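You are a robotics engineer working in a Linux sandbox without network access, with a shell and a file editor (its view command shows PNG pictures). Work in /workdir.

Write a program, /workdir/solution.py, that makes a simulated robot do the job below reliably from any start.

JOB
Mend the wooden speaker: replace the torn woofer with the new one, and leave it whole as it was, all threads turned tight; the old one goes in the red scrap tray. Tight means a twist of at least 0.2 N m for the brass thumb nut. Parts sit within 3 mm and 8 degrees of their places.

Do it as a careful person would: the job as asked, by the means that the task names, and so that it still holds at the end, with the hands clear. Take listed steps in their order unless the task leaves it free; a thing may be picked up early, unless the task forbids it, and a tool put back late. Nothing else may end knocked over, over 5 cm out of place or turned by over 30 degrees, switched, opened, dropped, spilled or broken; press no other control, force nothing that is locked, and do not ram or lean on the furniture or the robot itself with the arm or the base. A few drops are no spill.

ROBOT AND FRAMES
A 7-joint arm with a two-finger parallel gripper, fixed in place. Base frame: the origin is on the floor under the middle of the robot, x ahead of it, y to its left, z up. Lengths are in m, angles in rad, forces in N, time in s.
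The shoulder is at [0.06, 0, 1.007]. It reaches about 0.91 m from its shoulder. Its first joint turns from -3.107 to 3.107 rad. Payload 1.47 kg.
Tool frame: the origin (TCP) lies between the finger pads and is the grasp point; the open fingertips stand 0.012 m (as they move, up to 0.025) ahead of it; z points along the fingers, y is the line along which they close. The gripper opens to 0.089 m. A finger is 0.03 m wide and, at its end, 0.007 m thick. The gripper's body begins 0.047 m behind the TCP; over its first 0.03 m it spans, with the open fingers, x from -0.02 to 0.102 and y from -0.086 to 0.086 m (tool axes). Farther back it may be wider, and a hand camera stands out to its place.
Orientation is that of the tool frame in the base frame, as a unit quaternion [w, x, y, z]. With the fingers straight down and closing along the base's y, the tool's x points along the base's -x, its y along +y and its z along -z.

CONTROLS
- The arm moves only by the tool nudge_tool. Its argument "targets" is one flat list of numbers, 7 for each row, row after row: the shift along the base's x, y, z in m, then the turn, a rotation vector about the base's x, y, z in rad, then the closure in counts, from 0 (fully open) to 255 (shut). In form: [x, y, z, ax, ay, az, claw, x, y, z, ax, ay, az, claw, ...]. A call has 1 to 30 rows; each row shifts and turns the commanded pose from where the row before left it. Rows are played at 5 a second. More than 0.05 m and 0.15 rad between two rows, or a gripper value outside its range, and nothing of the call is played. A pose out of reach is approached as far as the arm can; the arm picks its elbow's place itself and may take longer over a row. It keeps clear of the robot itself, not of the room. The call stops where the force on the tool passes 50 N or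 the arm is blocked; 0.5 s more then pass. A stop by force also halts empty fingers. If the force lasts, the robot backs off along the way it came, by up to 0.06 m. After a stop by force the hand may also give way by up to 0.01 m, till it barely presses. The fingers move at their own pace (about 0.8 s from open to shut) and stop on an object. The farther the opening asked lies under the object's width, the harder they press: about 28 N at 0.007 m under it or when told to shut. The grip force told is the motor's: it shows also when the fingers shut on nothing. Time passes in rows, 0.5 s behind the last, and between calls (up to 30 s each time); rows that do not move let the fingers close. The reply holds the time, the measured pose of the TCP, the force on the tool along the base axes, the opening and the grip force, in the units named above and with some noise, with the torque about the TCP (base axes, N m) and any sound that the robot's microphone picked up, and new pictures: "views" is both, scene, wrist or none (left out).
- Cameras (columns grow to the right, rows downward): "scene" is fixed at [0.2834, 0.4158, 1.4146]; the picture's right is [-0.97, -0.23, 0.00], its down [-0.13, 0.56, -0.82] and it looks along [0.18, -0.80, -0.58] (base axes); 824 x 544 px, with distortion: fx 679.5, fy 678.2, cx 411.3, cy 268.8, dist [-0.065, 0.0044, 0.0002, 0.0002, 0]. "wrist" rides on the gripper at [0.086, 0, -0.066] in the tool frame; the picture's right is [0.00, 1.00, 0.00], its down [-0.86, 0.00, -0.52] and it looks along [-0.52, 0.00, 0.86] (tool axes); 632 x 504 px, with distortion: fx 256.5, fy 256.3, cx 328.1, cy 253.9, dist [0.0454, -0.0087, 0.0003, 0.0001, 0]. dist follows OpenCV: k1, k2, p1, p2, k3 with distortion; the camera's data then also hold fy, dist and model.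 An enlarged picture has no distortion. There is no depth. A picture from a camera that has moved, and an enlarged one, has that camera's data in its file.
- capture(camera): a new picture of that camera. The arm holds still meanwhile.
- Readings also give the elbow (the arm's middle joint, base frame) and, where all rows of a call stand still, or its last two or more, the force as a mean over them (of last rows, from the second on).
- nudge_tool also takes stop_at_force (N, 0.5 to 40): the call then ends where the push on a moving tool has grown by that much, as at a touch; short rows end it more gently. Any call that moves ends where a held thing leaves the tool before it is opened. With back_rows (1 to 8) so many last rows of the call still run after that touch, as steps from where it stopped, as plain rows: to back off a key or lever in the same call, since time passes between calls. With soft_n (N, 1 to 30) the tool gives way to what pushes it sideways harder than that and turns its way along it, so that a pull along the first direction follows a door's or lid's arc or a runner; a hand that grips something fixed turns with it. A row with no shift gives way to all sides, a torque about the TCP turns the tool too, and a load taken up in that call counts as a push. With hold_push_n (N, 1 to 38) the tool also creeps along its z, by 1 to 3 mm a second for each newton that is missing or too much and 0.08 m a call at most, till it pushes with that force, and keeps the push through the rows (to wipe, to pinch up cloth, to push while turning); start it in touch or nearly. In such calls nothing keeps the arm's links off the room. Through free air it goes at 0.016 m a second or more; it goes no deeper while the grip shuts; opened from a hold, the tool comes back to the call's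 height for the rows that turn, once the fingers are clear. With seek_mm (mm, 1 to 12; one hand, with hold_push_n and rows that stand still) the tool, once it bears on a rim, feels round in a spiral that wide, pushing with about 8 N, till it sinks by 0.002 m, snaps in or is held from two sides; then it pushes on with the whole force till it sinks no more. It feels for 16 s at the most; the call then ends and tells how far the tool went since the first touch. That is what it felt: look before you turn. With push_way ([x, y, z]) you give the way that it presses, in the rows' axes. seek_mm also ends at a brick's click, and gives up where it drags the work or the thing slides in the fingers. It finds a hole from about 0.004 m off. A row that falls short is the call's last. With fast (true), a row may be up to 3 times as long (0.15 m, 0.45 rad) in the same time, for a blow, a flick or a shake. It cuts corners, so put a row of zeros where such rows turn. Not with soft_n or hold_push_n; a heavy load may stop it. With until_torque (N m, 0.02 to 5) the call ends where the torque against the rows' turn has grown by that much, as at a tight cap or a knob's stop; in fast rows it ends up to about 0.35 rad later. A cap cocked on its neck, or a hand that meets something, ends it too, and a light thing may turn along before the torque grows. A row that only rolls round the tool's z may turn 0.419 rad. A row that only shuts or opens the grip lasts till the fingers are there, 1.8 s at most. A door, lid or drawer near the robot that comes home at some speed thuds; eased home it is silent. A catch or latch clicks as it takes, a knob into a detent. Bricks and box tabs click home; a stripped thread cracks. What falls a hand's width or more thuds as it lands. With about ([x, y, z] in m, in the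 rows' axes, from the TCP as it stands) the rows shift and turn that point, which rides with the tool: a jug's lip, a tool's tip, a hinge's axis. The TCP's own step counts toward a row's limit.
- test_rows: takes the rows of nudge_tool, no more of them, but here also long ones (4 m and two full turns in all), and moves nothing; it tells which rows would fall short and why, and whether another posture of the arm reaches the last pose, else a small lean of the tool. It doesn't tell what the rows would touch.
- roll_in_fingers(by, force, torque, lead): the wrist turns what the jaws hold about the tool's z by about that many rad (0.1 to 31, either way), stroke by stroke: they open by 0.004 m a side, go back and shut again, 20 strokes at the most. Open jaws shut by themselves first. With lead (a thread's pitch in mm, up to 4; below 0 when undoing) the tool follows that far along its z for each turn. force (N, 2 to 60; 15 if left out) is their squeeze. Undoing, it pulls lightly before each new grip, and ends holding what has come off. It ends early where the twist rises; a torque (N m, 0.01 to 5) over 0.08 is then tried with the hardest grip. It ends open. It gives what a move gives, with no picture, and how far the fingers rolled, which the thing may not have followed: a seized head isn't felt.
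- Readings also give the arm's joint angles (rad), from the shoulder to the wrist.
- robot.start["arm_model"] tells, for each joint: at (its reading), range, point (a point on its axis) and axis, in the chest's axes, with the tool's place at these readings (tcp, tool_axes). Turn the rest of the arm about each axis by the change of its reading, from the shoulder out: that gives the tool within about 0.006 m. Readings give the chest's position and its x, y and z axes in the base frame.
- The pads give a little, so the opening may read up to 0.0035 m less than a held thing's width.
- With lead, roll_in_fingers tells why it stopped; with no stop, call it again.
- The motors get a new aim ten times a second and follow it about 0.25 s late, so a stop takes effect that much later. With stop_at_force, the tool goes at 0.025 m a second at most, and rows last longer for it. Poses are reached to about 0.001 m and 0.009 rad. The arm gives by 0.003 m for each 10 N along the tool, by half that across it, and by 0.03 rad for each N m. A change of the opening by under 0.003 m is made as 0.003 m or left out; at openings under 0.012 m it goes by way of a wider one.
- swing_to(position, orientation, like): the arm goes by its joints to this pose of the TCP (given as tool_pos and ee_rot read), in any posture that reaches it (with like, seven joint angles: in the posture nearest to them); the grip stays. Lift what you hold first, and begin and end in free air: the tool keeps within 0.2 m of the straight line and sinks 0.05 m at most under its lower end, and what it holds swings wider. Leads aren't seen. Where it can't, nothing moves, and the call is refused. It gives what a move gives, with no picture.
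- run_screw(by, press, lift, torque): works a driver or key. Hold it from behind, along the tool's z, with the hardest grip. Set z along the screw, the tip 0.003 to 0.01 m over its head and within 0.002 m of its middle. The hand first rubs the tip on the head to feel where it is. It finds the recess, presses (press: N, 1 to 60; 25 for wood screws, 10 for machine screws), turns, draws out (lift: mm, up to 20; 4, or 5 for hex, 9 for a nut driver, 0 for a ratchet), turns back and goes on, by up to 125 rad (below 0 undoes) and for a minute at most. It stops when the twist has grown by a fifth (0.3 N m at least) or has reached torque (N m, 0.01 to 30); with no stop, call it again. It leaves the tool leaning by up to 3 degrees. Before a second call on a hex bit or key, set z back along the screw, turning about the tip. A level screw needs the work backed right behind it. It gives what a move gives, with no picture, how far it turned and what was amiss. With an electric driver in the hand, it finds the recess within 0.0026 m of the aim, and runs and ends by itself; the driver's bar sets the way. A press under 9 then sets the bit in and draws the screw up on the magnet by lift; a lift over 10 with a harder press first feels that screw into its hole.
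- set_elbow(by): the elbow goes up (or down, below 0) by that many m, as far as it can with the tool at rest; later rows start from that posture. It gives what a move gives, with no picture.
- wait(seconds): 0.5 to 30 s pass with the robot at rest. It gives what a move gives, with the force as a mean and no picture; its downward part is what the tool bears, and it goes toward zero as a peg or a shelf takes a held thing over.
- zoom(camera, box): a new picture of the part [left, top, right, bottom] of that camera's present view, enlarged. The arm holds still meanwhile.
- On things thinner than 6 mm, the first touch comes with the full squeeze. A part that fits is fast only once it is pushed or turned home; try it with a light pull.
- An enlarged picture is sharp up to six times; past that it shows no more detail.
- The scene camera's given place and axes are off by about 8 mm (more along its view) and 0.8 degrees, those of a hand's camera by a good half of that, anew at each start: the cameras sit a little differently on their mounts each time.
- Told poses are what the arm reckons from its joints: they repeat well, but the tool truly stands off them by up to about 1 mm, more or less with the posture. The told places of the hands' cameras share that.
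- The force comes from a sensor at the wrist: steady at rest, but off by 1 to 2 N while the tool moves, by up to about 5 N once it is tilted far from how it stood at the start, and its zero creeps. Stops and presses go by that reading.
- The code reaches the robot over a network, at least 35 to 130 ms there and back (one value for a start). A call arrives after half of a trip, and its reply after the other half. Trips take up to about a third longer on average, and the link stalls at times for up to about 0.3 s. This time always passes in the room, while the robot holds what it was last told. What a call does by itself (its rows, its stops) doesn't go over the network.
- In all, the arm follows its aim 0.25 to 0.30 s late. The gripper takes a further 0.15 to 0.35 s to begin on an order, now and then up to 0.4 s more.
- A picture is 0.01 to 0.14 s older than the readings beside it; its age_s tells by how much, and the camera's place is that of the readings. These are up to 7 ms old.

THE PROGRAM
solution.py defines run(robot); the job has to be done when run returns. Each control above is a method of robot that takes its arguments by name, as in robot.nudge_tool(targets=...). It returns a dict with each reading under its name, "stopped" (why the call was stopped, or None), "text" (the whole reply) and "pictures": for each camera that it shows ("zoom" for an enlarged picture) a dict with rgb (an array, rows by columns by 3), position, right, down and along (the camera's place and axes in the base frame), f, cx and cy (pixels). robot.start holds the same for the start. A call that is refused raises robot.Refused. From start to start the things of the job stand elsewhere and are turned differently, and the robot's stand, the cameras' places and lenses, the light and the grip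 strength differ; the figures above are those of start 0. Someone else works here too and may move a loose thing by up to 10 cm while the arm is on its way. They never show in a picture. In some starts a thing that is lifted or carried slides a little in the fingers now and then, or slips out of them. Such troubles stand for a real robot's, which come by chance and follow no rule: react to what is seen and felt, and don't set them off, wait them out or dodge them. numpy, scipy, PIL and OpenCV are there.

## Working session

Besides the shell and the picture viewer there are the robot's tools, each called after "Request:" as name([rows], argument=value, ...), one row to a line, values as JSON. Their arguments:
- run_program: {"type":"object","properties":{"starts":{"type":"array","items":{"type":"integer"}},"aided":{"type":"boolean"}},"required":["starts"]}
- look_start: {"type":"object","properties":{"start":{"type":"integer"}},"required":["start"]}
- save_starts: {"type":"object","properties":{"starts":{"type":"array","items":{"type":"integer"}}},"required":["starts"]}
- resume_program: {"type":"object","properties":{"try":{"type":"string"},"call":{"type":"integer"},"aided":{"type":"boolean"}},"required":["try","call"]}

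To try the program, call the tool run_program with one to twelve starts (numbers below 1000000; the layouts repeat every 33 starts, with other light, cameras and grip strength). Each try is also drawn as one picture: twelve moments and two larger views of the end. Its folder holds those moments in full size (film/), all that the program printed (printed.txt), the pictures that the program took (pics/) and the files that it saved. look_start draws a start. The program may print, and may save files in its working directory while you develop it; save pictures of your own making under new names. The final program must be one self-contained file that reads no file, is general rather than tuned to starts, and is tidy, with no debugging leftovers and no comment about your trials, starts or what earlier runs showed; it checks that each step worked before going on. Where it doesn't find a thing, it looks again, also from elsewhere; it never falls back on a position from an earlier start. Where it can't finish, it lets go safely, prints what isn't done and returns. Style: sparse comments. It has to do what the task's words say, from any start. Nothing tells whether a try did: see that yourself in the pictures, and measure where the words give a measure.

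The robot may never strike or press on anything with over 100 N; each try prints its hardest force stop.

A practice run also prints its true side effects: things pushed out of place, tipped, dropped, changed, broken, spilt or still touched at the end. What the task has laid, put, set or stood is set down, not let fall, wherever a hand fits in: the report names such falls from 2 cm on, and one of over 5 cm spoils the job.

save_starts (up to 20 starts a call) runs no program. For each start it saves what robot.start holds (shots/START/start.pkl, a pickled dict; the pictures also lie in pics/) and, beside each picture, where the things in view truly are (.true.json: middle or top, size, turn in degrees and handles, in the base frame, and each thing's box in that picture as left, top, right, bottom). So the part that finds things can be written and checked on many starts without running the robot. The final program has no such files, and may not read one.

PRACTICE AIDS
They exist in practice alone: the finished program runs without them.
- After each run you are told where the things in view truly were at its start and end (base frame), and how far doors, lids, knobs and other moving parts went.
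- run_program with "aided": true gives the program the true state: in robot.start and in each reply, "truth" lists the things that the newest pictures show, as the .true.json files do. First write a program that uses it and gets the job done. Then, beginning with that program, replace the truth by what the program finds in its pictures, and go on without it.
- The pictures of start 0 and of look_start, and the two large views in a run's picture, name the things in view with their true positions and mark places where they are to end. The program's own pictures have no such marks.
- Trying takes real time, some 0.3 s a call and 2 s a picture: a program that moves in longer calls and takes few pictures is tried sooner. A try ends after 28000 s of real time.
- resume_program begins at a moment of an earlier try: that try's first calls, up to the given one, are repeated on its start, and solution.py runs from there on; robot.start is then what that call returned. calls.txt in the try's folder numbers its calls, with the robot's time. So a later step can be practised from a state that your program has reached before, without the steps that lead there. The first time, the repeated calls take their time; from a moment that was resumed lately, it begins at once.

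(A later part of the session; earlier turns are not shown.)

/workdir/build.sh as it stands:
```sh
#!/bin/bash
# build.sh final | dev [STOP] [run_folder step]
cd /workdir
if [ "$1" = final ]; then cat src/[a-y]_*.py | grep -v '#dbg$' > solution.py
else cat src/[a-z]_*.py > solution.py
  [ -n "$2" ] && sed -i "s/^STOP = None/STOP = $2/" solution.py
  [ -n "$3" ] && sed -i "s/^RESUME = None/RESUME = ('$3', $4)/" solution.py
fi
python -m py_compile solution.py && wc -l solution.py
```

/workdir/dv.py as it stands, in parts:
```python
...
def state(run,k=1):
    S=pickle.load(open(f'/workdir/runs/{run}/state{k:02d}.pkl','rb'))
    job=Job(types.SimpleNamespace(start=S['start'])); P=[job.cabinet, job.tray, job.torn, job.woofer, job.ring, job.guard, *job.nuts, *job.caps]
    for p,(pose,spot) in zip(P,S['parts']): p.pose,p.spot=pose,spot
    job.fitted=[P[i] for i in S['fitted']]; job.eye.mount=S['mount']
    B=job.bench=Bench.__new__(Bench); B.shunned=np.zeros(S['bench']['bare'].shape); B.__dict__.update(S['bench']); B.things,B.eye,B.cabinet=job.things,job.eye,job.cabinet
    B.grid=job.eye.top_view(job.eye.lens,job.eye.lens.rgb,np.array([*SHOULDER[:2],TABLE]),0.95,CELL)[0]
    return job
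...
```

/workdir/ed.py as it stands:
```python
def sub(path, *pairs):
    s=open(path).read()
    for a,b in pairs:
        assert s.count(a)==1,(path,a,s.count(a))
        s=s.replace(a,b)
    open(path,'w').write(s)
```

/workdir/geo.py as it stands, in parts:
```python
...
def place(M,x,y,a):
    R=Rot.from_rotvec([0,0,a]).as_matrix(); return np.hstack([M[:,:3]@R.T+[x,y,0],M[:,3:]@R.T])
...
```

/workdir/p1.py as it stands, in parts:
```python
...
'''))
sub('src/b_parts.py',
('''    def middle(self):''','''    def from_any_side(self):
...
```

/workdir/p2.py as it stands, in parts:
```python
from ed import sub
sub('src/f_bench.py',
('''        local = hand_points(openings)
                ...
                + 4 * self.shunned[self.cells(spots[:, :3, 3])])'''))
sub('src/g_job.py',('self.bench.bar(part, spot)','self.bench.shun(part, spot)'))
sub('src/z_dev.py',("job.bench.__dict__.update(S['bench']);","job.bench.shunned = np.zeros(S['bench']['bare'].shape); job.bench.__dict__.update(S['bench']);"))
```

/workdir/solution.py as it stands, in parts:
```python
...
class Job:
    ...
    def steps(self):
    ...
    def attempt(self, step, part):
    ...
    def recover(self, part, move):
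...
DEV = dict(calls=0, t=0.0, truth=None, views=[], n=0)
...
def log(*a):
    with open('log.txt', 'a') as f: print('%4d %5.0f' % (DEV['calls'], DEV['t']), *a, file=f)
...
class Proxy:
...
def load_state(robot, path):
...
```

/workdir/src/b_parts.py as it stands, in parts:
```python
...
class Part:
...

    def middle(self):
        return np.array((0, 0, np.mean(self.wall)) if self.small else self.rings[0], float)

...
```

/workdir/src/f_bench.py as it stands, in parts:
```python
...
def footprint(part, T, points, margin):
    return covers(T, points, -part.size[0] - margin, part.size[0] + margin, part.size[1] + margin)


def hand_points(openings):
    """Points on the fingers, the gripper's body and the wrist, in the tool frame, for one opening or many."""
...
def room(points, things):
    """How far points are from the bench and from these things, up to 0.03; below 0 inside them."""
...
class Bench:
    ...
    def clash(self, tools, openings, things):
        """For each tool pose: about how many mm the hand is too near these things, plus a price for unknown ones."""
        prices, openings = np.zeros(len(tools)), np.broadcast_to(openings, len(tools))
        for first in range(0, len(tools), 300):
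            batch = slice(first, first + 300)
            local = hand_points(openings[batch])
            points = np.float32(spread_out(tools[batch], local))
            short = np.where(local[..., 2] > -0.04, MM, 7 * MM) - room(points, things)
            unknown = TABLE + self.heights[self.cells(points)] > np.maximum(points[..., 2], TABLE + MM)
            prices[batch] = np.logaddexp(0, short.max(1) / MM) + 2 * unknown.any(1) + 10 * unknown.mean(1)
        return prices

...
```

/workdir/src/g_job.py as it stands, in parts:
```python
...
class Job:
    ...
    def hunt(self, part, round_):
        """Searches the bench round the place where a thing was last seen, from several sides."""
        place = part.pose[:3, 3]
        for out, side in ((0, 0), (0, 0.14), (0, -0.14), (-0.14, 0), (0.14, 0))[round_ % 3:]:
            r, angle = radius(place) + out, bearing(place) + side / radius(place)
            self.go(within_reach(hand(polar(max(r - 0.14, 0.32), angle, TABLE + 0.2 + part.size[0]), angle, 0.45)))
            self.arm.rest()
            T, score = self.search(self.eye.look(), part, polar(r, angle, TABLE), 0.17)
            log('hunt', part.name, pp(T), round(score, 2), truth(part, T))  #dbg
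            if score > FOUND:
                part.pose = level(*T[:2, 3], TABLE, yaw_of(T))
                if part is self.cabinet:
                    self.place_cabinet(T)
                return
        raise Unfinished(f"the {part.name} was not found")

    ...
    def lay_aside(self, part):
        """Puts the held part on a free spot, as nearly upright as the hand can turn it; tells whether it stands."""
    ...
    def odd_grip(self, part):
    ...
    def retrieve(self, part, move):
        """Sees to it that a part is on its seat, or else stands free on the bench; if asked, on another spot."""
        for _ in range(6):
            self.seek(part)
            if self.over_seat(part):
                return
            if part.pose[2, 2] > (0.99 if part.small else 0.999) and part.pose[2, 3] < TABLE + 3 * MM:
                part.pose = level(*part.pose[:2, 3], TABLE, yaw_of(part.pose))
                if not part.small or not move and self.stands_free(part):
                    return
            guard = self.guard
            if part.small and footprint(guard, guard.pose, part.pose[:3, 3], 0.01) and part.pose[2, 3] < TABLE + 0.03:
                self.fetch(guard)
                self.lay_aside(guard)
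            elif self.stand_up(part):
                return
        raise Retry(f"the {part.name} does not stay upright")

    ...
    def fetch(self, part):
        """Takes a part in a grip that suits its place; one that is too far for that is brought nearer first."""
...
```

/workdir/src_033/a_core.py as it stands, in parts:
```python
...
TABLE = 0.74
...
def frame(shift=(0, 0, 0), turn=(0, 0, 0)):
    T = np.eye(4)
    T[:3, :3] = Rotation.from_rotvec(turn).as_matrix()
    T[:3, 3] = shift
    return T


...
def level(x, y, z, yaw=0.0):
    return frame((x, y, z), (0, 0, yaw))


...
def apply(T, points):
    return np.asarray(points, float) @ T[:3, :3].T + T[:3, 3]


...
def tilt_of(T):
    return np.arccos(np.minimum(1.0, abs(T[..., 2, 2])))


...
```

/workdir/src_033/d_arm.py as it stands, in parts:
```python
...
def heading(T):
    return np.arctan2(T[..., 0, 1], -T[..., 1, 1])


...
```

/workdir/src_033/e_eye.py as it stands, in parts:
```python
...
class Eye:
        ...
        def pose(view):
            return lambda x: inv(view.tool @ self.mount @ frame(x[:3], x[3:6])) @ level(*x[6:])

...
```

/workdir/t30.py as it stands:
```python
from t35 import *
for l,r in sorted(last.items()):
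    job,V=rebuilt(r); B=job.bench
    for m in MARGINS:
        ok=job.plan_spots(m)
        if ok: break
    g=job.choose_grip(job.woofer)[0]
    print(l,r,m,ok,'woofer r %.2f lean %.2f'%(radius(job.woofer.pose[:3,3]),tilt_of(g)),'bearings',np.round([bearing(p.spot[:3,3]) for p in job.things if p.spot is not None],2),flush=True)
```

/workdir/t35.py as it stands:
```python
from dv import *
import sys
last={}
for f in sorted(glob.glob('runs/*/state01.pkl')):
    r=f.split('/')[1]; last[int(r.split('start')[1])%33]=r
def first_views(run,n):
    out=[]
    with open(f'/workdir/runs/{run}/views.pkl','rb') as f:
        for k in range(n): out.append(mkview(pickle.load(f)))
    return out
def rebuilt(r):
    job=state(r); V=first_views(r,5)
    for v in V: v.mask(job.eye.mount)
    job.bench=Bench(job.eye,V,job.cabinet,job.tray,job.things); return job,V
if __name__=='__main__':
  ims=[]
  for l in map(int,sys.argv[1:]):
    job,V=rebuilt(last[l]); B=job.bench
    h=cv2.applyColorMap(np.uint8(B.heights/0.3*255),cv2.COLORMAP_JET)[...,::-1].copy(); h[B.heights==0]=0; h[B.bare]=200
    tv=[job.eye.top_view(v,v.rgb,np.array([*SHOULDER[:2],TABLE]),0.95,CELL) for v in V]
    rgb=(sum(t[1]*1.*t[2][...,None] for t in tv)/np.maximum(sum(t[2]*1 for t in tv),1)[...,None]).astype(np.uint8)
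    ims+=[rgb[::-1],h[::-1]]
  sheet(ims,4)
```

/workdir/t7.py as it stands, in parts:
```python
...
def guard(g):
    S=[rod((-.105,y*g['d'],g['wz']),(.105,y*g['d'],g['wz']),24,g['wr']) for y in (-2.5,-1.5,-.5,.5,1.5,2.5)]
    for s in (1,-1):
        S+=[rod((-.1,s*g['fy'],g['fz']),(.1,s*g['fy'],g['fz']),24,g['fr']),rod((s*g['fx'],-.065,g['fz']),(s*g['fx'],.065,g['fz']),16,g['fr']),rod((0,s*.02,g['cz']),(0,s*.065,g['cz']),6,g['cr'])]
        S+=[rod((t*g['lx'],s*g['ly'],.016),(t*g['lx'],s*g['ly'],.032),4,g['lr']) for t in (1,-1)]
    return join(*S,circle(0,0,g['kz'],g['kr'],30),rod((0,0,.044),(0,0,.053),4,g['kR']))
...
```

```bash
cd /workdir && grep -E "spot_in|locate new woofer|locate scrap|examine red" runs/038_start49/log.txt | cut -c1-220 | head -24; echo; awk '$1>=805 && $1<=852' runs/038_start48/log.txt | cut -c1-220; echo; grep -E "spot_in|locate scrap" runs/038_start48/log.txt | cut -c1-220;  echo "#### 70";  grep -E "== step|RETRY|DROP|aside|  ! |sought|odd grip" runs/038_start70/log.txt | grep -v "roll_in_f" | cut -c1-200
```

```text
  13    18 spot_in cabinet (0.7069 -0.0501 0.7430 y-26.5 t0.0) 0.7
  28    57 spot_in scrap tray (0.6382 0.2919 0.7403 y134.7 t0.0) 0.64
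  28    57 spot_in new woofer (0.8131 0.1189 0.7393 y132.9 t0.0) 0.72
  77   151 examine red cap [71.61 17.52 74.9 ] (0.7390 0.1402 0.7497 y54.8 t87.4) -0.05 0.49 true-est [-0.13  0.58 -1.28] yaw 1.2 tilt 90
  86   175 examine red cap [74.63 13.5  74.93] (0.7393 0.1400 0.7491 y54.6 t89.6) -0.01 0.5 true-est [-0.46  0.81 -1.02] yaw 1.4 tilt 90
 100   225 examine red cap [74.66 13.48 74.9 ] (0.7397 0.1399 0.7488 y-123.0 t89.6) 0.01 0.59 true-est [-1.06  0.53 -0.84] yaw 179.0 tilt 90
 110   247 examine red cap [74.72 13.5  74.88] (0.7397 0.1398 0.7485 y-123.2 t89.7) 0.0 0.56 true-est [-1.05  0.68 -0.54] yaw 179.2 tilt 90
 124   299 examine red cap [74.72 13.49 74.9 ] (0.7385 0.1396 0.7498 y55.4 t89.7) 0.01 0.45 true-est [ 0.23  1.03 -1.86] yaw 0.6 tilt 90
 134   322 examine red cap [74.59 13.45 74.99] (0.7391 0.1398 0.7483 y54.9 t88.1) 0.03 0.51 true-est [-0.34  0.79 -0.67] yaw 1.1 tilt 90
 148   366 examine red cap [74.65 13.48 74.9 ] (0.7393 0.1403 0.7478 y59.8 t87.1) 0.05 0.42 true-est [-0.56  0.39 -0.27] yaw -3.8 tilt 90
 157   386 examine red cap [74.67 13.52 74.82] (0.7392 0.1399 0.7485 y-123.1 t89.1) 0.02 0.5 true-est [-0.54  0.6  -0.67] yaw 179.1 tilt 90
 174   437 examine red cap [74.67 13.5  74.9 ] (0.7393 0.1397 0.7478 y-122.9 t89.8) 0.0 0.52 true-est [-0.72  0.73  0.14] yaw 178.9 tilt 90
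 183   456 examine red cap [74.69 13.48 74.79] (0.7395 0.1397 0.7478 y-123.4 t89.5) 0.01 0.54 true-est [-0.83  0.76  0.12] yaw 179.4 tilt 90
 199   506 examine red cap [74.7  13.48 74.9 ] (0.7393 0.1401 0.7484 y57.3 t89.6) -0.01 0.48 true-est [-0.7   0.31 -0.29] yaw -1.3 tilt 90
 208   528 examine red cap [74.69 13.52 74.83] (0.7393 0.1400 0.7484 y56.6 t89.9) 0.0 0.56 true-est [-0.69  0.49 -0.37] yaw -0.6 tilt 90
 223   575 examine red cap [74.69 13.51 74.9 ] (0.7396 0.1395 0.7475 y-126.1 t85.8) 0.07 0.47 true-est [-0.83  1.09 -0.28] yaw -177.9 tilt 90
 233   598 examine red cap [74.7  13.45 74.82] (0.7387 0.1393 0.7486 y-123.5 t89.7) -0.01 0.52 true-est [ 0.03  1.25 -0.53] yaw 179.5 tilt 90
 254   668 examine red cap [41.  14.  74.9] (0.4029 0.1453 0.7488 y50.7 t89.9) 0.0 0.66 true-est [-0.61  0.04 -0.79] yaw -0.7 tilt 90
 265   696 examine red cap [40.98 13.96 74.88] (0.4028 0.1455 0.7489 y-130.2 t89.7) 0.01 0.65 true-est [-0.54 -0.07 -0.99] yaw -179.8 tilt 90
 288   770 examine red cap [11.  55.  74.9] (0.1043 0.5482 0.7416 y166.9 t1.0) 1.0 0.75 true-est [-0.39 -0.04 -2.61] yaw -133.9 tilt 0
 297   792 examine red cap [10.44 54.81 75.06] (0.1042 0.5481 0.7412 y-103.4 t0.3) 1.0 0.76 true-est [-0.19 -0.09 -2.16] yaw 136.4 tilt 0
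 509  1355 locate scrap tray (0.6401 0.2933 0.7396 y135.0 t0.0) 0.85 [-0.36 -2.34 -0.40 mm | -0.0 -0.0 0.4 deg] true-est [ -0.1    0.71 -21.6 ] yaw 180.0 tilt 0
 539  1401 locate scrap tray (0.6400 0.2930 0.7396 y135.0 t0.0) 0.71 [-0.12 0.30 -0.40 mm | -0.0 -0.0 -0.1 deg] true-est [  0.02   1.01 -21.6 ] yaw -180.0 tilt 0
 547  1410 locate new woofer (0.8257 0.1071 0.7397 y130.5 t0.0) 0.85 [-17.23 -1.20 -0.27 mm | 0.0 -0.0 -2.4 deg] true-est [-1.01  0.36 -0.23] yaw 0.5 tilt 0

 805  1896 inspect thumb nut [-0.07 -0.78 -0.12 mm | -0.0 -0.0 -0.0 deg] 0.81 0.8 true-est [0.95 0.4  0.12] yaw 16.0 tilt 0
 805  1896 == step 12 tighten thumb nut
 807  1901    settled 1.0 [0.35 0.59 -0.10 mm | -0.1 0.3 0.0 deg]
 808  1901 last look thumb nut [-0.78 -0.56 -0.00 mm | 0.0 -0.0 0.0 deg] 0.66 true-est [ 1.37 -0.22  0.  ] yaw 16.0 tilt 0
 808  1901    settled 1.0 [0.35 0.59 -0.10 mm | -0.1 0.3 0.0 deg]
 809  1904    settled 1.0 [0.02 -0.17 0.10 mm | 0.1 -0.1 0.1 deg]
 810  1906 grasp thumb nut [-0.10 0.18 0.10 mm | -0.0 -0.1 0.1 deg] 0.0 w0.0253 F[-0.3 -1.1  0.4] T[0.04 0.11 0.03] j7 0.33 
 811  1924    ! roll_in_fingers the twist at the wrist rose to the torque asked for
 811  1924 tighten [588.4 -53.1 865.9] w0.0387 F[ 0.2 -0.2  0. ] T[0.03 0.06 0.03] j7 2.31 fingers rolled: 1.92 | strokes: 3 | stopped: the twist at the wrist rose to the torque asked for
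 814  1926 inspect thumb nut [-0.48 -0.05 -0.83 mm | 0.0 -0.0 -0.0 deg] 1.08 1.0 true-est [-0.17 -0.44  0.83] yaw -127.0 tilt 0
 814  1926 == step 13 tighten thumb nut
 817  1934    settled 1.0 [0.22 0.16 0.00 mm | 0.0 -0.3 0.1 deg]
 818  1934 last look thumb nut [-0.68 -1.04 -0.32 mm | 0.0 -0.0 0.0 deg] 0.64 true-est [ 1.56 -0.46  0.32] yaw -113.0 tilt 0
 818  1934    settled 1.0 [0.22 0.16 0.00 mm | 0.0 -0.3 0.1 deg]
 820  1937    settled 0.7 [-0.04 -0.01 -0.40 mm | 0.1 -0.1 -0.3 deg]
 821  1938 grasp thumb nut [-0.17 0.47 -0.60 mm | 0.1 -0.3 -0.2 deg] 0.0 w0.0255 F[-1.1 -1.5  0.6] T[0.04 0.11 0.02] j7 0.60 
 822  2009 tighten [673.   56.  867.8] w0.0385 F[ 0.4 -0.7  0.3] T[0.09 0.08 0.03] j7 1.78 fingers rolled: 6.58 | strokes: 9
 827  2015    settled 0.5 [0.88 0.15 -0.20 mm | -0.2 0.2 -0.1 deg]
 829  2018 pull True [-0.00 0.00 0.00 mm | 0.0 0.1 0.0 deg] w0.0253 F[-0.3  0.   0.2] T[0.02 0.01 0.05] j7 -0.13 stopped in row 5: FORCE
 831  2071 tighten [673.5  56.  866.8] w0.0385 F[ 0.4 -0.4 -0.1] T[0.06 0.08 0.03] j7 2.55 fingers rolled: 12.008 | strokes: 6
 836  2077    settled 0.5 [0.11 -0.11 -0.70 mm | -0.0 0.3 -0.1 deg]
 838  2080 pull True [0.00 0.00 0.00 mm | -0.0 -0.0 0.0 deg] w0.0260 F[-0.5  0.7  0.1] T[0.01 0.09 0.18] j7 -0.15 stopped in row 4: FORCE
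 840  2120    ! roll_in_fingers the twist at the wrist rose to the torque asked for
 840  2120 tighten [672.2  56.3 865.7] w0.0387 F[ 0.3 -0.7  0.2] T[0.1  0.07 0.03] j7 0.28 fingers rolled: 6.318 | strokes: 5 | stopped: the twist at the wrist rose to the torque asked for
 843  2122 inspect thumb nut [-1.31 -0.82 -0.66 mm | -0.0 0.0 -0.0 deg] 0.87 1.7 true-est [ 0.91 -0.03  0.66] yaw 108.0 tilt 0
 843  2122 == step 14 tighten thumb nut
 845  2125    settled 1.0 [-0.49 0.48 0.00 mm | 0.0 0.0 -0.0 deg]
 846  2125 last look thumb nut [-1.14 -0.75 -0.40 mm | 0.0 -0.0 0.0 deg] 0.68 true-est [ 0.77 -0.29  0.4 ] yaw -127.0 tilt 0
 846  2125    settled 1.0 [-0.49 0.48 0.00 mm | 0.0 0.0 -0.0 deg]
 847  2128    settled 1.0 [0.02 -0.17 0.40 mm | 0.0 0.0 0.0 deg]
 848  2129 grasp thumb nut [0.04 0.19 0.30 mm | -0.1 0.0 0.0 deg] 0.0 w0.0255 F[-0.9 -1.5  0.8] T[ 0.15  0.04 -0.06] j7 0.52 
 849  2143    ! roll_in_fingers the twist at the wrist rose to the torque asked for
 849  2143 tighten [588.2 -52.5 866.1] w0.0385 F[ 0.6 -0.6  0.1] T[0.09 0.12 0.03] j7 0.94 fingers rolled: 0.367 | strokes: 2 | stopped: the twist at the wrist rose to the torque asked for
 852  2145 inspect thumb nut [-1.05 -0.24 -0.62 mm | 0.0 0.0 -0.0 deg] 0.95 1.2 true-est [ 0.39 -0.63  0.62] yaw -127.0 tilt 0
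 852  2145 == step 15 put_on red cap

  14    18 spot_in cabinet (0.6578 -0.0289 0.7379 y-39.1 t0.0) 0.7
  28    57 spot_in scrap tray (0.6366 0.2922 0.7394 y134.9 t0.0) 0.6
  28    57 spot_in new woofer (0.8531 0.1640 0.7384 y-138.3 t0.0) 0.75
 490  1240 locate scrap tray (0.6436 0.2998 0.7401 y138.5 t0.0) 0.79 [0.52 -10.28 0.08 mm | 0.0 -0.0 3.6 deg] true-est [  0.45  -0.8  -22.08] yaw 179.5 tilt 0
 517  1285 locate scrap tray (0.6437 0.2996 0.7398 y138.4 t0.0) 0.67 [-0.23 0.04 -0.21 mm | -0.0 -0.0 -0.2 deg] true-est [  0.3   -0.62 -21.79] yaw 179.6 tilt 0
#### 70
   0     0 == step 0 survey cabinet
  30    57 == step 1 take_off wire guard
  40    77    ! nudge_tool  heard: pop
  41    78 aside wire guard (0.2500 0.4500 0.7400 y40.0 t0.0) (0.2496 0.4501 0.8092 y40.0 t0.0) 0.47 True
  47    93    ! nudge_tool stopped in row 12: the held thing left the tool; the commanded pose is now the measured one
  47    93 RETRY the wire guard did not come down where it should w0.0000 F[0.1 0.4 0.6] T[-0.03 -0.05  0.  ] j7 0.62 stopped in row 12: the held thing left the tool; the commanded pose is now the mea
  70   147 sought 0.52
  74   170 == step 2 take_off red cap
  84   186    ! nudge_tool  heard: pop
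  85   187 aside red cap (0.5900 0.0300 0.7400 y-60.0 t0.0) (0.5923 0.0265 0.7721 y-60.0 t0.3) 1.1 True
  86   192    ! nudge_tool  heard: thud
  88   195 DROP red cap 13 18 [59.2   2.58 84.58]
  88   195 RETRY the hand was stopped on its way w0.0000 F[-0.2  0.4  0. ] T[-0.04 -0.05  0.01] j7 1.02 
 113   248 sought 0.57
 113   248 odd grip (0.5916 0.0275 0.7685 y-15.9 t1.8) landing 5.99 w 0.0160 bite 5.4 cost 8.4 slack 7.6 [-7.69 -0.   19.64] [0.12] [0.12]
 121   286 aside red cap (0.6200 -0.0800 0.7400 y120.0 t0.0) (0.6142 -0.0700 0.7675 y120.0 t11.5) -2.22 False
 148   354 sought 0.64
 148   354 odd grip (0.6232 -0.0868 0.7673 y-60.2 t0.0) landing 2.21 w 0.0160 bite 4.8 cost 5.6 slack 10.6 [-5.69  0.   20.26] [0.24] [0.24]
 157   389 aside red cap (0.0650 0.5500 0.7400 y20.0 t0.0) (0.0497 0.5444 0.7654 y20.0 t65.9) 1.24 False
 185   460 sought 0.7
 189   474 == step 3 take_off black cap
 199   490    ! nudge_tool  heard: pop
 200   491 aside black cap (0.6550 0.2550 0.7400 y-130.0 t0.0) (0.6526 0.2519 0.7727 y-129.7 t0.1) 2.67 True
 208   509 == step 4 take_off thumb nut
 247   603 aside thumb nut (0.3450 0.3000 0.7400 y130.0 t0.0) (0.3447 0.2999 0.7693 y130.3 t0.4) -1.46 True
 248   607    ! nudge_tool stopped in row 13: the held thing left the tool; the commanded pose is now the measured one
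 248   607 RETRY the hand was stopped on its way w0.0000 F[-0.5  0.1  0. ] T[ 0.   -0.09  0.01] j7 0.90 stopped in row 13: the held thing left the tool; the commanded pose is now the measured one
 274   676 sought 0.67
 274   676 odd grip (0.4335 0.2365 0.8538 y91.9 t19.0) landing 0.13 w 0.0255 bite 7.6 cost 1.8 slack 11.6 [-6.02  0.   20.93] [0.15] [0.14]
 281   715 aside thumb nut (0.4050 0.5300 0.7400 y-10.0 t0.0) (0.4041 0.5289 0.7717 y51.1 t19.4) 0.1 True
 282   720    ! nudge_tool stopped in row 20: the held thing left the tool; the commanded pose is now the measured one heard: thud
 282   720 RETRY the hand was stopped on its way w0.0000 F[-0.4  0.2  0. ] T[-0.01 -0.06  0.01] j7 0.17 heard: thud | stopped in row 20: the held thing left the tool; the commanded pose is now the mea
 306   770 sought 0.63
 310   791 == step 5 take_off thumb nut
 359   899 aside thumb nut (0.6200 0.1900 0.7400 y-40.0 t0.0) (0.6202 0.1902 0.7690 y-40.2 t0.2) 1.03 True
 362   905 DROP thumb nut 7 29 [43.27 13.15 89.31]
 362   905 RETRY the hand was stopped on its way w0.0000 F[-0.4  0.1  0. ] T[ 0.02 -0.07  0.01] j7 -0.81 
 389   966 sought 0.48
 389   966 odd grip (0.4160 0.1579 0.8410 y90.3 t6.0) landing 1.87 w 0.0255 bite 5.2 cost 5.8 slack 3.8 [-12.15   0.    20.16] [0.46] [0.44]
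 398  1007 aside thumb nut (0.6150 -0.0300 0.7400 y70.0 t0.0) (0.6103 -0.0428 0.7709 y70.0 t65.9) -1.3 False
 424  1072 sought 0.57
 428  1094 == step 6 take_off clamp ring
 438  1108    ! nudge_tool stopped in row 6: the held thing left the tool; the commanded pose is now the measured one
 438  1108 RETRY the clamp ring did not come along w0.0000 F[-0.3  0.1  0.1] T[-0.01 -0.03  0.01] j7 -0.23 stopped in row 6: the held thing left the tool; the commanded pose is now the measured one
 462  1165 sought 0.71
 477  1201 aside clamp ring (0.7300 -0.1600 0.7400 y-70.0 t0.0) (0.7112 -0.1076 0.7681 y20.0 t0.1) -0.51 True
 485  1222 == step 7 scrap torn woofer
 515  1272 == step 8 put_on new woofer
 546  1319 == step 9 put_on clamp ring
 562  1345    ! nudge_tool stopped in row 4: the held thing left the tool; the commanded pose is now the measured one
 562  1345 RETRY the hand was stopped on its way w0.0000 F[-0.4 -0.1 -0.3] T[ 0.05 -0.07  0.01] j7 -0.52 stopped in row 4: the held thing left the tool; the commanded pose is now the measured one
 586  1396 sought 0.65
 618  1456 == step 10 put_on thumb nut
 669  1559 == step 11 put_on thumb nut
 723  1665 == step 12 tighten thumb nut
 737  1707 == step 13 tighten thumb nut
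 750  1758 == step 14 tighten thumb nut
 764  1786 == step 15 put_on red cap
 790  1835    ! nudge_tool stopped in row 8: the force on the tool changed by as much as was asked; the commanded pose now lies on the row's line, as far along as the tool got heard: snap
 793  1838 == step 16 put_on black cap
 814  1871    ! nudge_tool  heard: thud
 816  1874 DROP black cap 10 20 [56.14 16.55 89.71]
 816  1874 RETRY the hand was stopped on its way w0.0000 F[-0.8 -0.1  0.3] T[ 0.01 -0.12 -0.01] j7 1.08 
 839  1923 sought 0.66
 839  1923 odd grip (0.5766 0.1931 0.7700 y48.1 t0.0) landing 0.00 w 0.0160 bite 12.0 cost 0.3 slack 10.4 [-2.91  0.   21.  ] [0.02] [0.02]
 844  1956 aside black cap (0.6200 0.1950 0.7400 y-30.0 t0.0) (0.6222 0.1921 0.7697 y-53.3 t0.3) 1.26 True
 883  2020    ! nudge_tool stopped in row 9: the force on the tool changed by as much as was asked; the commanded pose now lies on the row's line, as far along as the tool got heard: snap
 886  2024 == step 17 put_on wire guard
 910  2063    ! nudge_tool stopped in row 10: the force on the tool changed by as much as was asked; the commanded pose now lies on the row's line, as far along as the tool got heard: snap
```

```bash
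cd /workdir && cat > t48.py <<'EOF'
from t44 import *
job=state('038_start49',2); part=job.caps[0]; job.fitted.remove(part); B=job.bench
part.pose=level(.7393,.1400,.7485,np.radians(55))@frame(turn=(0,np.pi/2,0))
for n in range(3):
    tool,w,o=job.odd_grip(part)
    P=apply(tool,hand_points(o)[:160])
    worst=[round(float(room(P+(0,0,dz),[job.woofer]).min())*1000,1) for dz in np.arange(0,.036,.003)]
    print(np.round(tool[:3,3],4),'heading %.0f tilt %.2f w %.4f'%(np.degrees(heading(tool)),tilt_of(tool),w),B.clash(tool[None],o,job.things),'clearance to the woofer on the way down (mm)',worst)
    job.tried.append(tool)
EOF
python t48.py
```

```text
[0.7372 0.1537 0.7714] heading 145 tilt 0.00 w 0.0200 [0.2111] clearance to the woofer on the way down (mm) [2.4, 0.5, -1.6, 1.4, 1.5, -1.5, 0.4, 1.5, -1.5, 0.4, 0.5, -1.6]
[0.7411 0.1509 0.7715] heading -35 tilt 0.00 w 0.0200 [0.1972] clearance to the woofer on the way down (mm) [2.5, 0.5, -1.5, 1.5, 1.5, -1.5, 0.5, 1.5, -1.5, 0.5, 0.5, -1.5]
[0.7464 0.1516 0.7706] heading 55 tilt 0.05 w 0.0160 [0.5081] clearance to the woofer on the way down (mm) [1.4, -0.2, -2.4, 0.4, 1.1, -1.9, -0.6, 1.2, -1.8, -0.6, 0.2, -2.0]
```

```bash
cd /workdir && python - <<'EOF'
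from ed import sub
sub('src/b_parts.py',
('''    def middle(self):''','''    def from_above(self):
        """As a hand that comes down meets it: solid under its overhangs."""
        return self if self.small else replace(self, body=[(*piece[:4], -1, *piece[5:]) for piece in self.body])

    def middle(self):'''))
sub('src/f_bench.py',
('''        prices, openings = np.zeros(len(tools)), np.broadcast_to(openings, len(tools))
''','''        prices, openings = np.zeros(len(tools)), np.broadcast_to(openings, len(tools))
        things = [thing.from_above() for thing in things]
'''))
sub('src/g_job.py',
('''            guard = self.guard
            if part.small and footprint(guard, guard.pose, part.pose[:3, 3], 0.01) and part.pose[2, 3] < TABLE + 0.03:
                self.fetch(guard)
                self.lay_aside(guard)
''','''            place = part.pose[:3, 3]
            over = [thing for thing in (self.guard, self.woofer) if footprint(thing, thing.pose, place, 0.01)]
            if part.small and over and place[2] < TABLE + 0.03:
                self.fetch(over[0])
                self.lay_aside(over[0])
'''))
EOF
python t48.py; python t37.py; grep -n "def retrieve" -A22 src/g_job.py
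```

```text
[0.7294 0.1362 0.7698] heading 55 tilt 0.27 w 0.0160 [0.6939] clearance to the woofer on the way down (mm) [1.0, 1.2, 3.3, 3.6, 3.6, 3.6, 3.6, 3.6, 3.6, 3.6, 3.6, 3.1]
[0.7289 0.1353 0.7698] heading 55 tilt 0.27 w 0.0160 [0.6102] clearance to the woofer on the way down (mm) [1.2, 1.2, 3.1, 4.1, 4.1, 4.1, 4.1, 4.6, 4.2, 4.2, 3.7, 3.3]
[0.7302 0.14   0.7719] heading -125 tilt 0.39 w 0.0160 [1.5298] clearance to the woofer on the way down (mm) [0.0, 0.1, 0.3, 0.3, -0.3, 1.2, 1.6, 1.6, 1.6, 3.5, 3.5, 3.5]
55 cone up out tilt 0.37 roll 1.24 w 0.016 land 1.1 slack 3.6 mid [ 7.4  0.  23.8] clash 0.4 0.4 6.8s
55 cone up in tilt 0.33 roll 1.24 w 0.016 land 0.0 slack 11.0 mid [10.6  0.  27.9] clash 0.1 0.6 6.6s
59 cone lying tilt 0.42 roll -0.42 w 0.016 land 6.7 slack 5.1 mid [-7.5  0.  23.9] clash 1.1 0.6 6.8s
60 nut on edge tilt 0.09 roll 1.94 w 0.025 land 1.5 slack 3.8 mid [-13.5  -0.   21.1] clash 0.4 0.5 7.0s
48 nut by wall down tilt 0.21 roll -0.92 w 0.025 land 8.3 slack 3.7 mid [-12.1   0.   26.8] clash 0.9 0.9 6.8s
48 nut by wall up tilt 0.15 roll -0.75 w 0.025 land 0.0 slack 6.3 mid [-9.6  0.  24.2] clash 0.1 0.1 6.7s
116 far cap tilt 0.23 roll -1.28 w 0.016 land 5.9 slack 3.9 mid [-15.2  -0.   22. ] clash 0.6 0.4 3.6s
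62 ring tilt 0.53 roll -0.44 w 0.016 land 0.3 slack 11.9 mid [-6.5 55.5 16.4] clash 0.0 0.0 4.5s
62 woofer tilt 0.31 roll -1.42 w 0.022 land 0.0 slack 6.9 mid [-4.3 -0.  18.2] clash 0.1 0.0 6.9s
60 guard tilt 0.38 roll 0.23 w 0.030 land 0.0 slack 8.5 mid [-3.9  0.  13.8] clash 0.2 0.0 11.2s
open black capup tilt 0.00 roll 0.06 w 0.016 land 0.0 slack 11.5 mid [-14.    0.   27.2] clash 2.2 2.2 2.8s
open black capside tilt 0.21 roll -0.24 w 0.016 land 2.2 slack 3.5 mid [-21.1  -0.   23. ] clash 0.9 0.6 2.6s
open black capdown tilt 0.24 roll 0.06 w 0.016 land 8.2 slack 6.5 mid [-14.9   0.   20.3] clash 2.3 2.3 3.0s
open thumb nutup tilt 0.00 roll 0.06 w 0.025 land 0.0 slack 3.5 mid [-14.    0.   20.4] clash 2.2 2.2 3.2s
open thumb nutside tilt 0.70 roll -0.26 w 0.025 land 2.2 slack 5.5 mid [-17.7   0.   24. ] clash 3.8 3.2 2.8s
open thumb nutdown tilt 0.21 roll 0.06 w 0.025 land 8.3 slack 3.5 mid [-13.5   0.   26.5] clash 2.3 2.3 3.0s
592:    def retrieve(self, part, move):
593-        """Sees to it that a part is on its seat, or else stands free on the bench; if asked, on another spot."""
594-        for _ in range(6):
595-            self.seek(part)
596-            if self.over_seat(part):
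597-                return
598-            if part.pose[2, 2] > (0.99 if part.small else 0.999) and part.pose[2, 3] < TABLE + 3 * MM:
599-                part.pose = level(*part.pose[:2, 3], TABLE, yaw_of(part.pose))
600-                if not part.small or not move and self.stands_free(part):
601-                    return
602-            place = part.pose[:3, 3]
603-            over = [thing for thing in (self.guard, self.woofer) if footprint(thing, thing.pose, place, 0.01)]
604-            if part.small and over and place[2] < TABLE + 0.03:
605-                self.fetch(over[0])
606-                self.lay_aside(over[0])
607-            elif self.stand_up(part):
608-                return
609-        raise Retry(f"the {part.name} does not stay upright")
610-
611-    # ------------------------------------------------------------ threads
612-
613-    def wind_back(self, nut, way, stop):
614-        """Opens the fingers and turns the wrist against this way, as far as the stop."""
```

```bash
cd /workdir && ./build.sh dev && cat >> solution.py <<'EOF'
def run(robot):
    robot = Proxy(robot)
    job = load_state(robot, '/workdir/runs/038_start49/state02.pkl'); DEV['job'] = job
    part = job.caps[0]; job.fitted.remove(part); part.pose = level(0.7206, 0.1748, TABLE)
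    job.astray = part
    try:
        job.recover(part, False)
        for k, (step, *parts) in enumerate(job.steps()):
            if k < 2: continue
            log('== step', k, step.__name__, *[p.name for p in parts])
            job.attempt(step, *parts)
            if k == 3: break
        print('done')
    except Exception as e:
        log(traceback.format_exc()); print('FAILED', repr(e))
EOF
sed -n 58,66p runs/038_start49/calls.txt
```

```text
2066 solution.py
58 115.5 s nudge_tool
59 117.6 s nudge_tool
60 118.6 s nudge_tool
61 123.2 s nudge_tool
62 124.8 s wait
63 126.0 s nudge_tool
64 127.5 s nudge_tool
65 128.9 s nudge_tool
66 131.7 s nudge_tool
```

Request:
resume_program(try="038_start49", call=63, aided=true)

```text
start 49: the program ran to its end; ended at 472 s after 134 calls; force stops 0; side effects: none; picture: runs/039_start49/film.png
truly, at the start (base frame, m): speaker cabinet middle [0.706, -0.045, 0.796], turned -27.0 degrees; woofer middle [0.802, 0.131, 0.774], turned 133.0 degrees; clamp ring middle [0.674, -0.029, 0.832], turned -27.0 degrees; brass thumb nut middle [0.643, -0.091, 0.845], turned -27.0 degrees; brass thumb nut middle [0.705, 0.033, 0.845], turned -27.0 degrees; red terminal cap middle [0.736, -0.08, 0.836], turned -27.0 degrees; black terminal cap middle [0.752, -0.048, 0.836], turned -27.0 degrees; wire guard middle [0.706, -0.045, 0.852], turned -27.0 degrees; torn woofer middle [0.689, -0.036, 0.806], turned -27.0 degrees; scrap tray top [0.64, 0.294, 0.744], turned -45.0 degrees
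truly, at the end (base frame, m): speaker cabinet middle [0.706, -0.045, 0.796], turned -27.0 degrees; woofer middle [0.232, 0.466, 0.774], turned 41.0 degrees; clamp ring middle [0.674, -0.029, 0.832], turned -27.0 degrees; brass thumb nut middle [0.643, -0.091, 0.845], turned -27.0 degrees; brass thumb nut middle [0.705, 0.033, 0.845], turned -27.0 degrees; red terminal cap middle [0.108, 0.572, 0.749], turned 38.0 degrees; black terminal cap middle [0.689, 0.12, 0.749], turned 50.0 degrees; wire guard middle [0.395, 0.385, 0.768], turned 40.0 degrees; torn woofer middle [0.689, -0.037, 0.806], turned -27.0 degrees; red scrap tray middle [0.64, 0.294, 0.755], turned -45.0 degrees; speaker leaflet middle [0.909, 0.356, 0.873], turned -36.0 degrees
done
```

```bash
cd /workdir && grep -E "== step|RETRY|DROP|aside|  ! |sought|odd grip|locate|grasp" runs/039_start49/log.txt | cut -c1-200
```

```text
  52   131 locate cabinet (0.7064 -0.0457 0.7400 y-27.0 t0.0) 0.76 [0.26 0.01 0.01 mm | -0.0 -0.0 -0.1 deg] true-est [-0.44  0.75 -0.51] yaw 0.0 tilt 0
  70   171 sought 0.52
  73   188 locate new woofer (0.8129 0.1182 0.7395 y133.1 t0.0) 0.84 [-0.36 0.60 -0.47 mm | 0.0 -0.0 0.2 deg] true-est [ 0.35  0.72 -0.03] yaw -0.1 tilt 0
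  78   200 grasp new woofer [-0.31 0.17 -0.08 mm | -0.1 0.0 0.2 deg] 0.2 w0.0221 F[-0.4  0.8  0.1] T[-0.08 -0.03  0.  ] j7 -0.33 
  80   203 aside new woofer (0.2200 0.4550 0.7400 y40.0 t0.0) (0.2187 0.4578 0.8133 y-65.2 t11.5) 2.38 True
  91   234 locate new woofer (0.2197 0.4552 0.7397 y39.6 t0.0) 0.88 [-0.10 0.31 -0.34 mm | 0.0 0.0 -0.4 deg] true-est [-0.45  0.32 -0.16] yaw 0.4 tilt 0
  97   245 grasp new woofer [0.04 -0.18 -0.40 mm | -0.0 -0.0 -0.0 deg] 0.0 w0.0221 F[-0.3  0.4  0.1] T[-0.04 -0.03  0.  ] j7 0.63 
  99   248 aside new woofer (0.2200 0.4550 0.7400 y40.0 t0.0) (0.2200 0.4550 0.8114 y40.0 t0.0) 0.53 True
 125   305 sought 0.55
 125   305 odd grip (0.7546 0.1301 0.7676 y-33.1 t0.0) landing 2.17 w 0.0160 bite 4.8 cost 5.3 slack 10.5 [-8.5   0.   20.17] [0.19] [0.19]
 132   338 grasp red cap [0.09 -0.10 -0.55 mm | 0.1 -0.2 -0.0 deg] 0.0 w0.0156 F[-0.3  0.  -0.3] T[-0.01 -0.05  0.  ] j7 0.69 
 133   342 aside red cap (0.1150 0.5750 0.7400 y20.0 t0.0) (0.1005 0.5697 0.7677 y20.0 t65.9) 1.15 False
 159   412 sought 0.76
 159   412 == step 2 take_off red cap
 162   435 locate red cap (0.1086 0.5719 0.7397 y0.0 t0.0) 0.68 [-0.47 0.08 -0.35 mm | -0.0 0.0 -159.2 deg] true-est [-0.55  0.07 -0.65] yaw 38.0 tilt 0
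 163   435 == step 3 take_off black cap
 166   443 locate cabinet (0.7062 -0.0457 0.7401 y-27.0 t0.0) 0.71 [0.07 -0.05 0.12 mm | 0.0 0.0 -0.1 deg] true-est [-0.25  0.71 -0.62] yaw 0.0 tilt 0
 173   452 grasp black cap [-0.17 0.04 -0.30 mm | 0.1 0.2 -0.1 deg] 0.0 w0.0161 F[-0.4  0.5 -0.2] T[-0.04 -0.1   0.  ] j7 0.29 
 174   454    ! nudge_tool  heard: pop
 175   455 aside black cap (0.6900 0.1200 0.7400 y50.0 t0.0) (0.6925 0.1229 0.7723 y50.1 t0.2) -0.68 True
```

View /workdir/runs/039_start49/film.png

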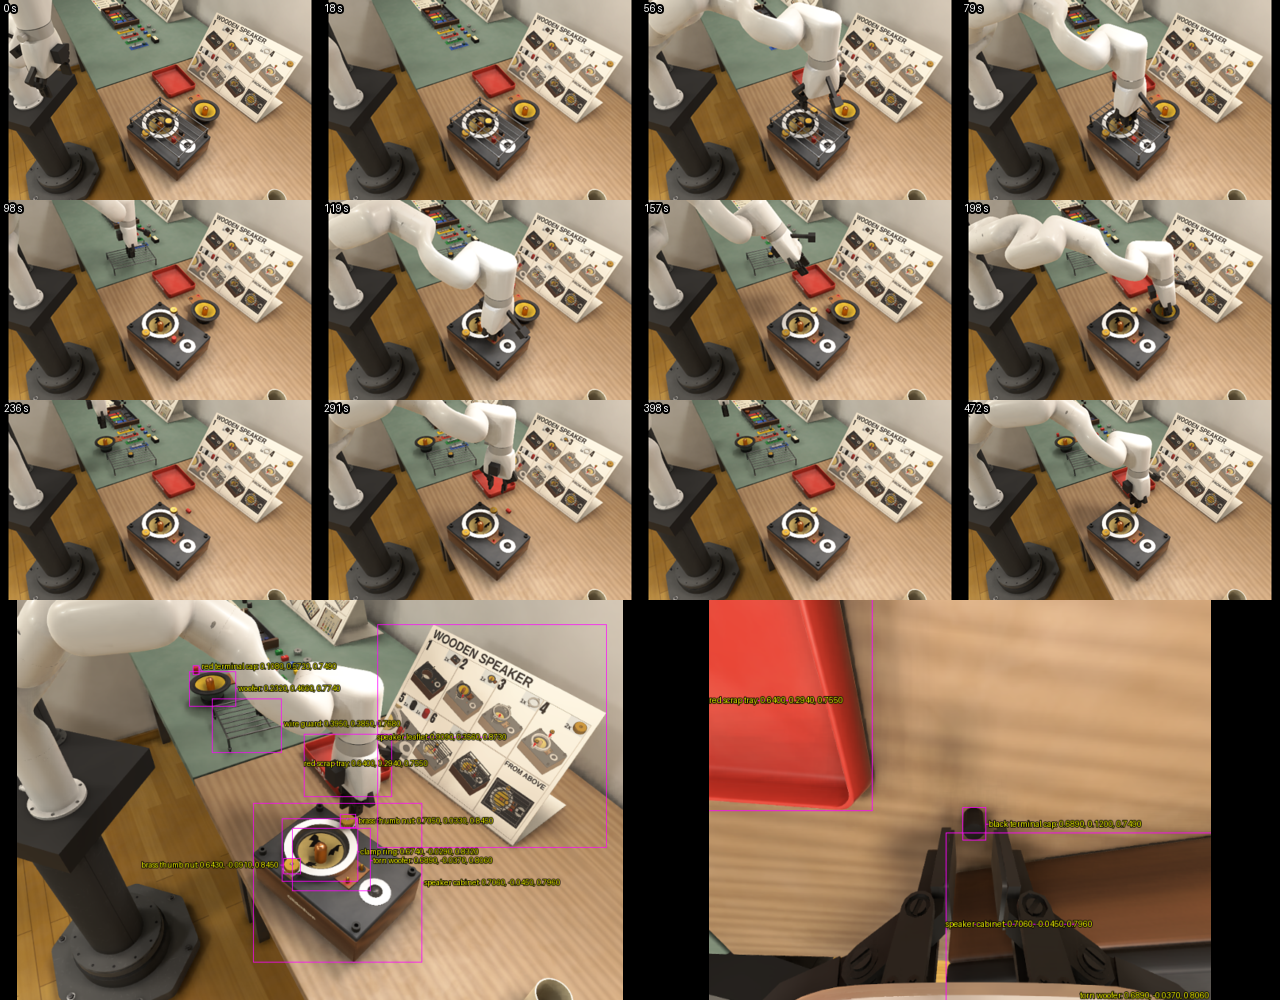

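```bash
cd /workdir && ./build.sh final && python lint.py && timeout 560 python t30.py 2>&1 | cut -c1-130; grep -cE "log\(|#dbg|truth|pickle|open\(" solution.py
```

```text
1932 solution.py
0 triple blanks
0 031_start66 0.02 True woofer r 0.69 lean 0.00 bearings [-0.53 -0.68 -0.51 -0.88 -0.79  0.22]
1 032_start67 0.02 True woofer r 0.84 lean 0.55 bearings [ 1.43  0.55  0.34 -0.09 -0.18  0.89  1.04]
2 032_start68 0.02 True woofer r 0.77 lean 0.25 bearings [ 1.07 -0.19  0.12  0.2  -0.03  0.05  0.6 ]
3 034_start135 0.02 True woofer r 0.78 lean 0.30 bearings [ 1.55  1.25  0.46  0.77 -0.09 -0.18  0.85]
4 038_start70 0.02 True woofer r 0.65 lean 0.00 bearings [-0.23  0.44  0.34  0.06  0.4   1.17]
5 024_start71 0.02 True woofer r 0.84 lean 0.55 bearings [ 1.62 -0.16  0.54  0.77  0.89  0.49  0.86]
6 032_start72 0.02 True woofer r 0.74 lean 0.10 bearings [ 1.47  0.7   0.2   0.67  0.8  -0.05  1.14]
7 038_start40 0.02 True woofer r 0.78 lean 0.30 bearings [ 1.56  1.25  0.44  0.78 -0.09 -0.18  0.85]
8 038_start41 0.02 True woofer r 0.88 lean 0.85 bearings [1.27 0.41 0.63 1.39 0.34 0.85 0.93]
9 028_start42 0.012 True woofer r 0.80 lean 0.35 bearings [ 0.43  1.5   0.25  0.75 -0.17  0.86  0.84]
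10 030_start43 0.02 True woofer r 0.75 lean 0.15 bearings [ 0.76  1.38 -0.07  1.19  1.32  1.42  1.09]
11 038_start44 0.02 True woofer r 0.80 lean 0.40 bearings [ 1.41  0.63 -0.02 -0.12  0.49  1.51  1.1 ]
12 038_start45 0.02 True woofer r 0.82 lean 0.45 bearings [-0.1   1.57  0.76  1.12  0.86  1.21  0.85]
13 038_start46 0.02 True woofer r 0.80 lean 0.35 bearings [0.33 0.36 0.73 0.91 0.69 1.02 1.05]
14 034_start146 0.02 True woofer r 0.79 lean 0.35 bearings [ 1.44  0.64 -0.09  1.15  1.59  1.3   1.1 ]
15 038_start48 0.02 True woofer r 0.81 lean 0.40 bearings [1.27 0.31 0.77 0.89 0.21 1.45 0.86]
16 038_start49 0.02 True woofer r 0.76 lean 0.20 bearings [1.23 0.22 0.53 0.77 0.87 0.44 0.85]
17 038_start50 0.012 True woofer r 0.80 lean 0.35 bearings [1.67 1.72 1.09 1.48 0.5  0.67 1.23]
18 034_start150 0.02 True woofer r 0.83 lean 0.50 bearings [ 1.33  0.94  0.23  0.32 -0.25  0.82  0.31]
19 034_start151 0.02 True woofer r 0.80 lean 0.40 bearings [1.3  0.28 0.23 0.76 0.87 0.47 0.85]
20 038_start53 0.02 True woofer r 0.86 lean 0.65 bearings [1.26 0.34 0.76 0.87 0.23 0.71 0.85]
21 030_start54 0.02 True woofer r 0.74 lean 0.15 bearings [ 0.17 -0.29 -0.67 -0.86 -0.62  0.36  0.3 ]
22 031_start55 0.02 True woofer r 0.81 lean 0.40 bearings [0.57 1.02 1.24 1.43 1.64 1.63 1.78]
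23 027_start89 0.02 True woofer r 0.86 lean 0.70 bearings [ 0.43  1.21  1.43  0.78 -0.19  0.98  0.85]
24 030_start57 0.02 True woofer r 0.66 lean 0.00 bearings [-0.67  0.32  0.43 -0.17 -0.28  0.78]
25 030_start58 0.02 True woofer r 0.77 lean 0.25 bearings [1.44 0.56 0.83 0.82 1.14 1.29 1.1 ]
26 032_start59 0.02 True woofer r 0.80 lean 0.35 bearings [1.34 0.42 0.32 0.83 0.93 1.51 0.96]
27 031_start60 0.02 True woofer r 0.80 lean 0.40 bearings [1.33 0.24 0.1  0.19 0.26 0.76 0.86]
28 030_start61 0.02 True woofer r 0.74 lean 0.15 bearings [0.89 0.96 0.29 1.24 0.33 0.85 0.3 ]
29 032_start62 0.02 True woofer r 0.79 lean 0.35 bearings [ 1.2   0.37  1.   -0.28 -0.27  1.11  0.5 ]
30 032_start63 0.02 True woofer r 0.64 lean 0.00 bearings [1.37 1.63 1.75 0.9  0.84 1.79]
31 031_start64 0.02 True woofer r 0.81 lean 0.45 bearings [1.6  0.32 0.48 1.28 0.12 0.13 1.02]
32 031_start65 0.02 True woofer r 0.78 lean 0.30 bearings [-0.02  1.43  0.48  0.71  0.84  0.85  1.1 ]
2
```

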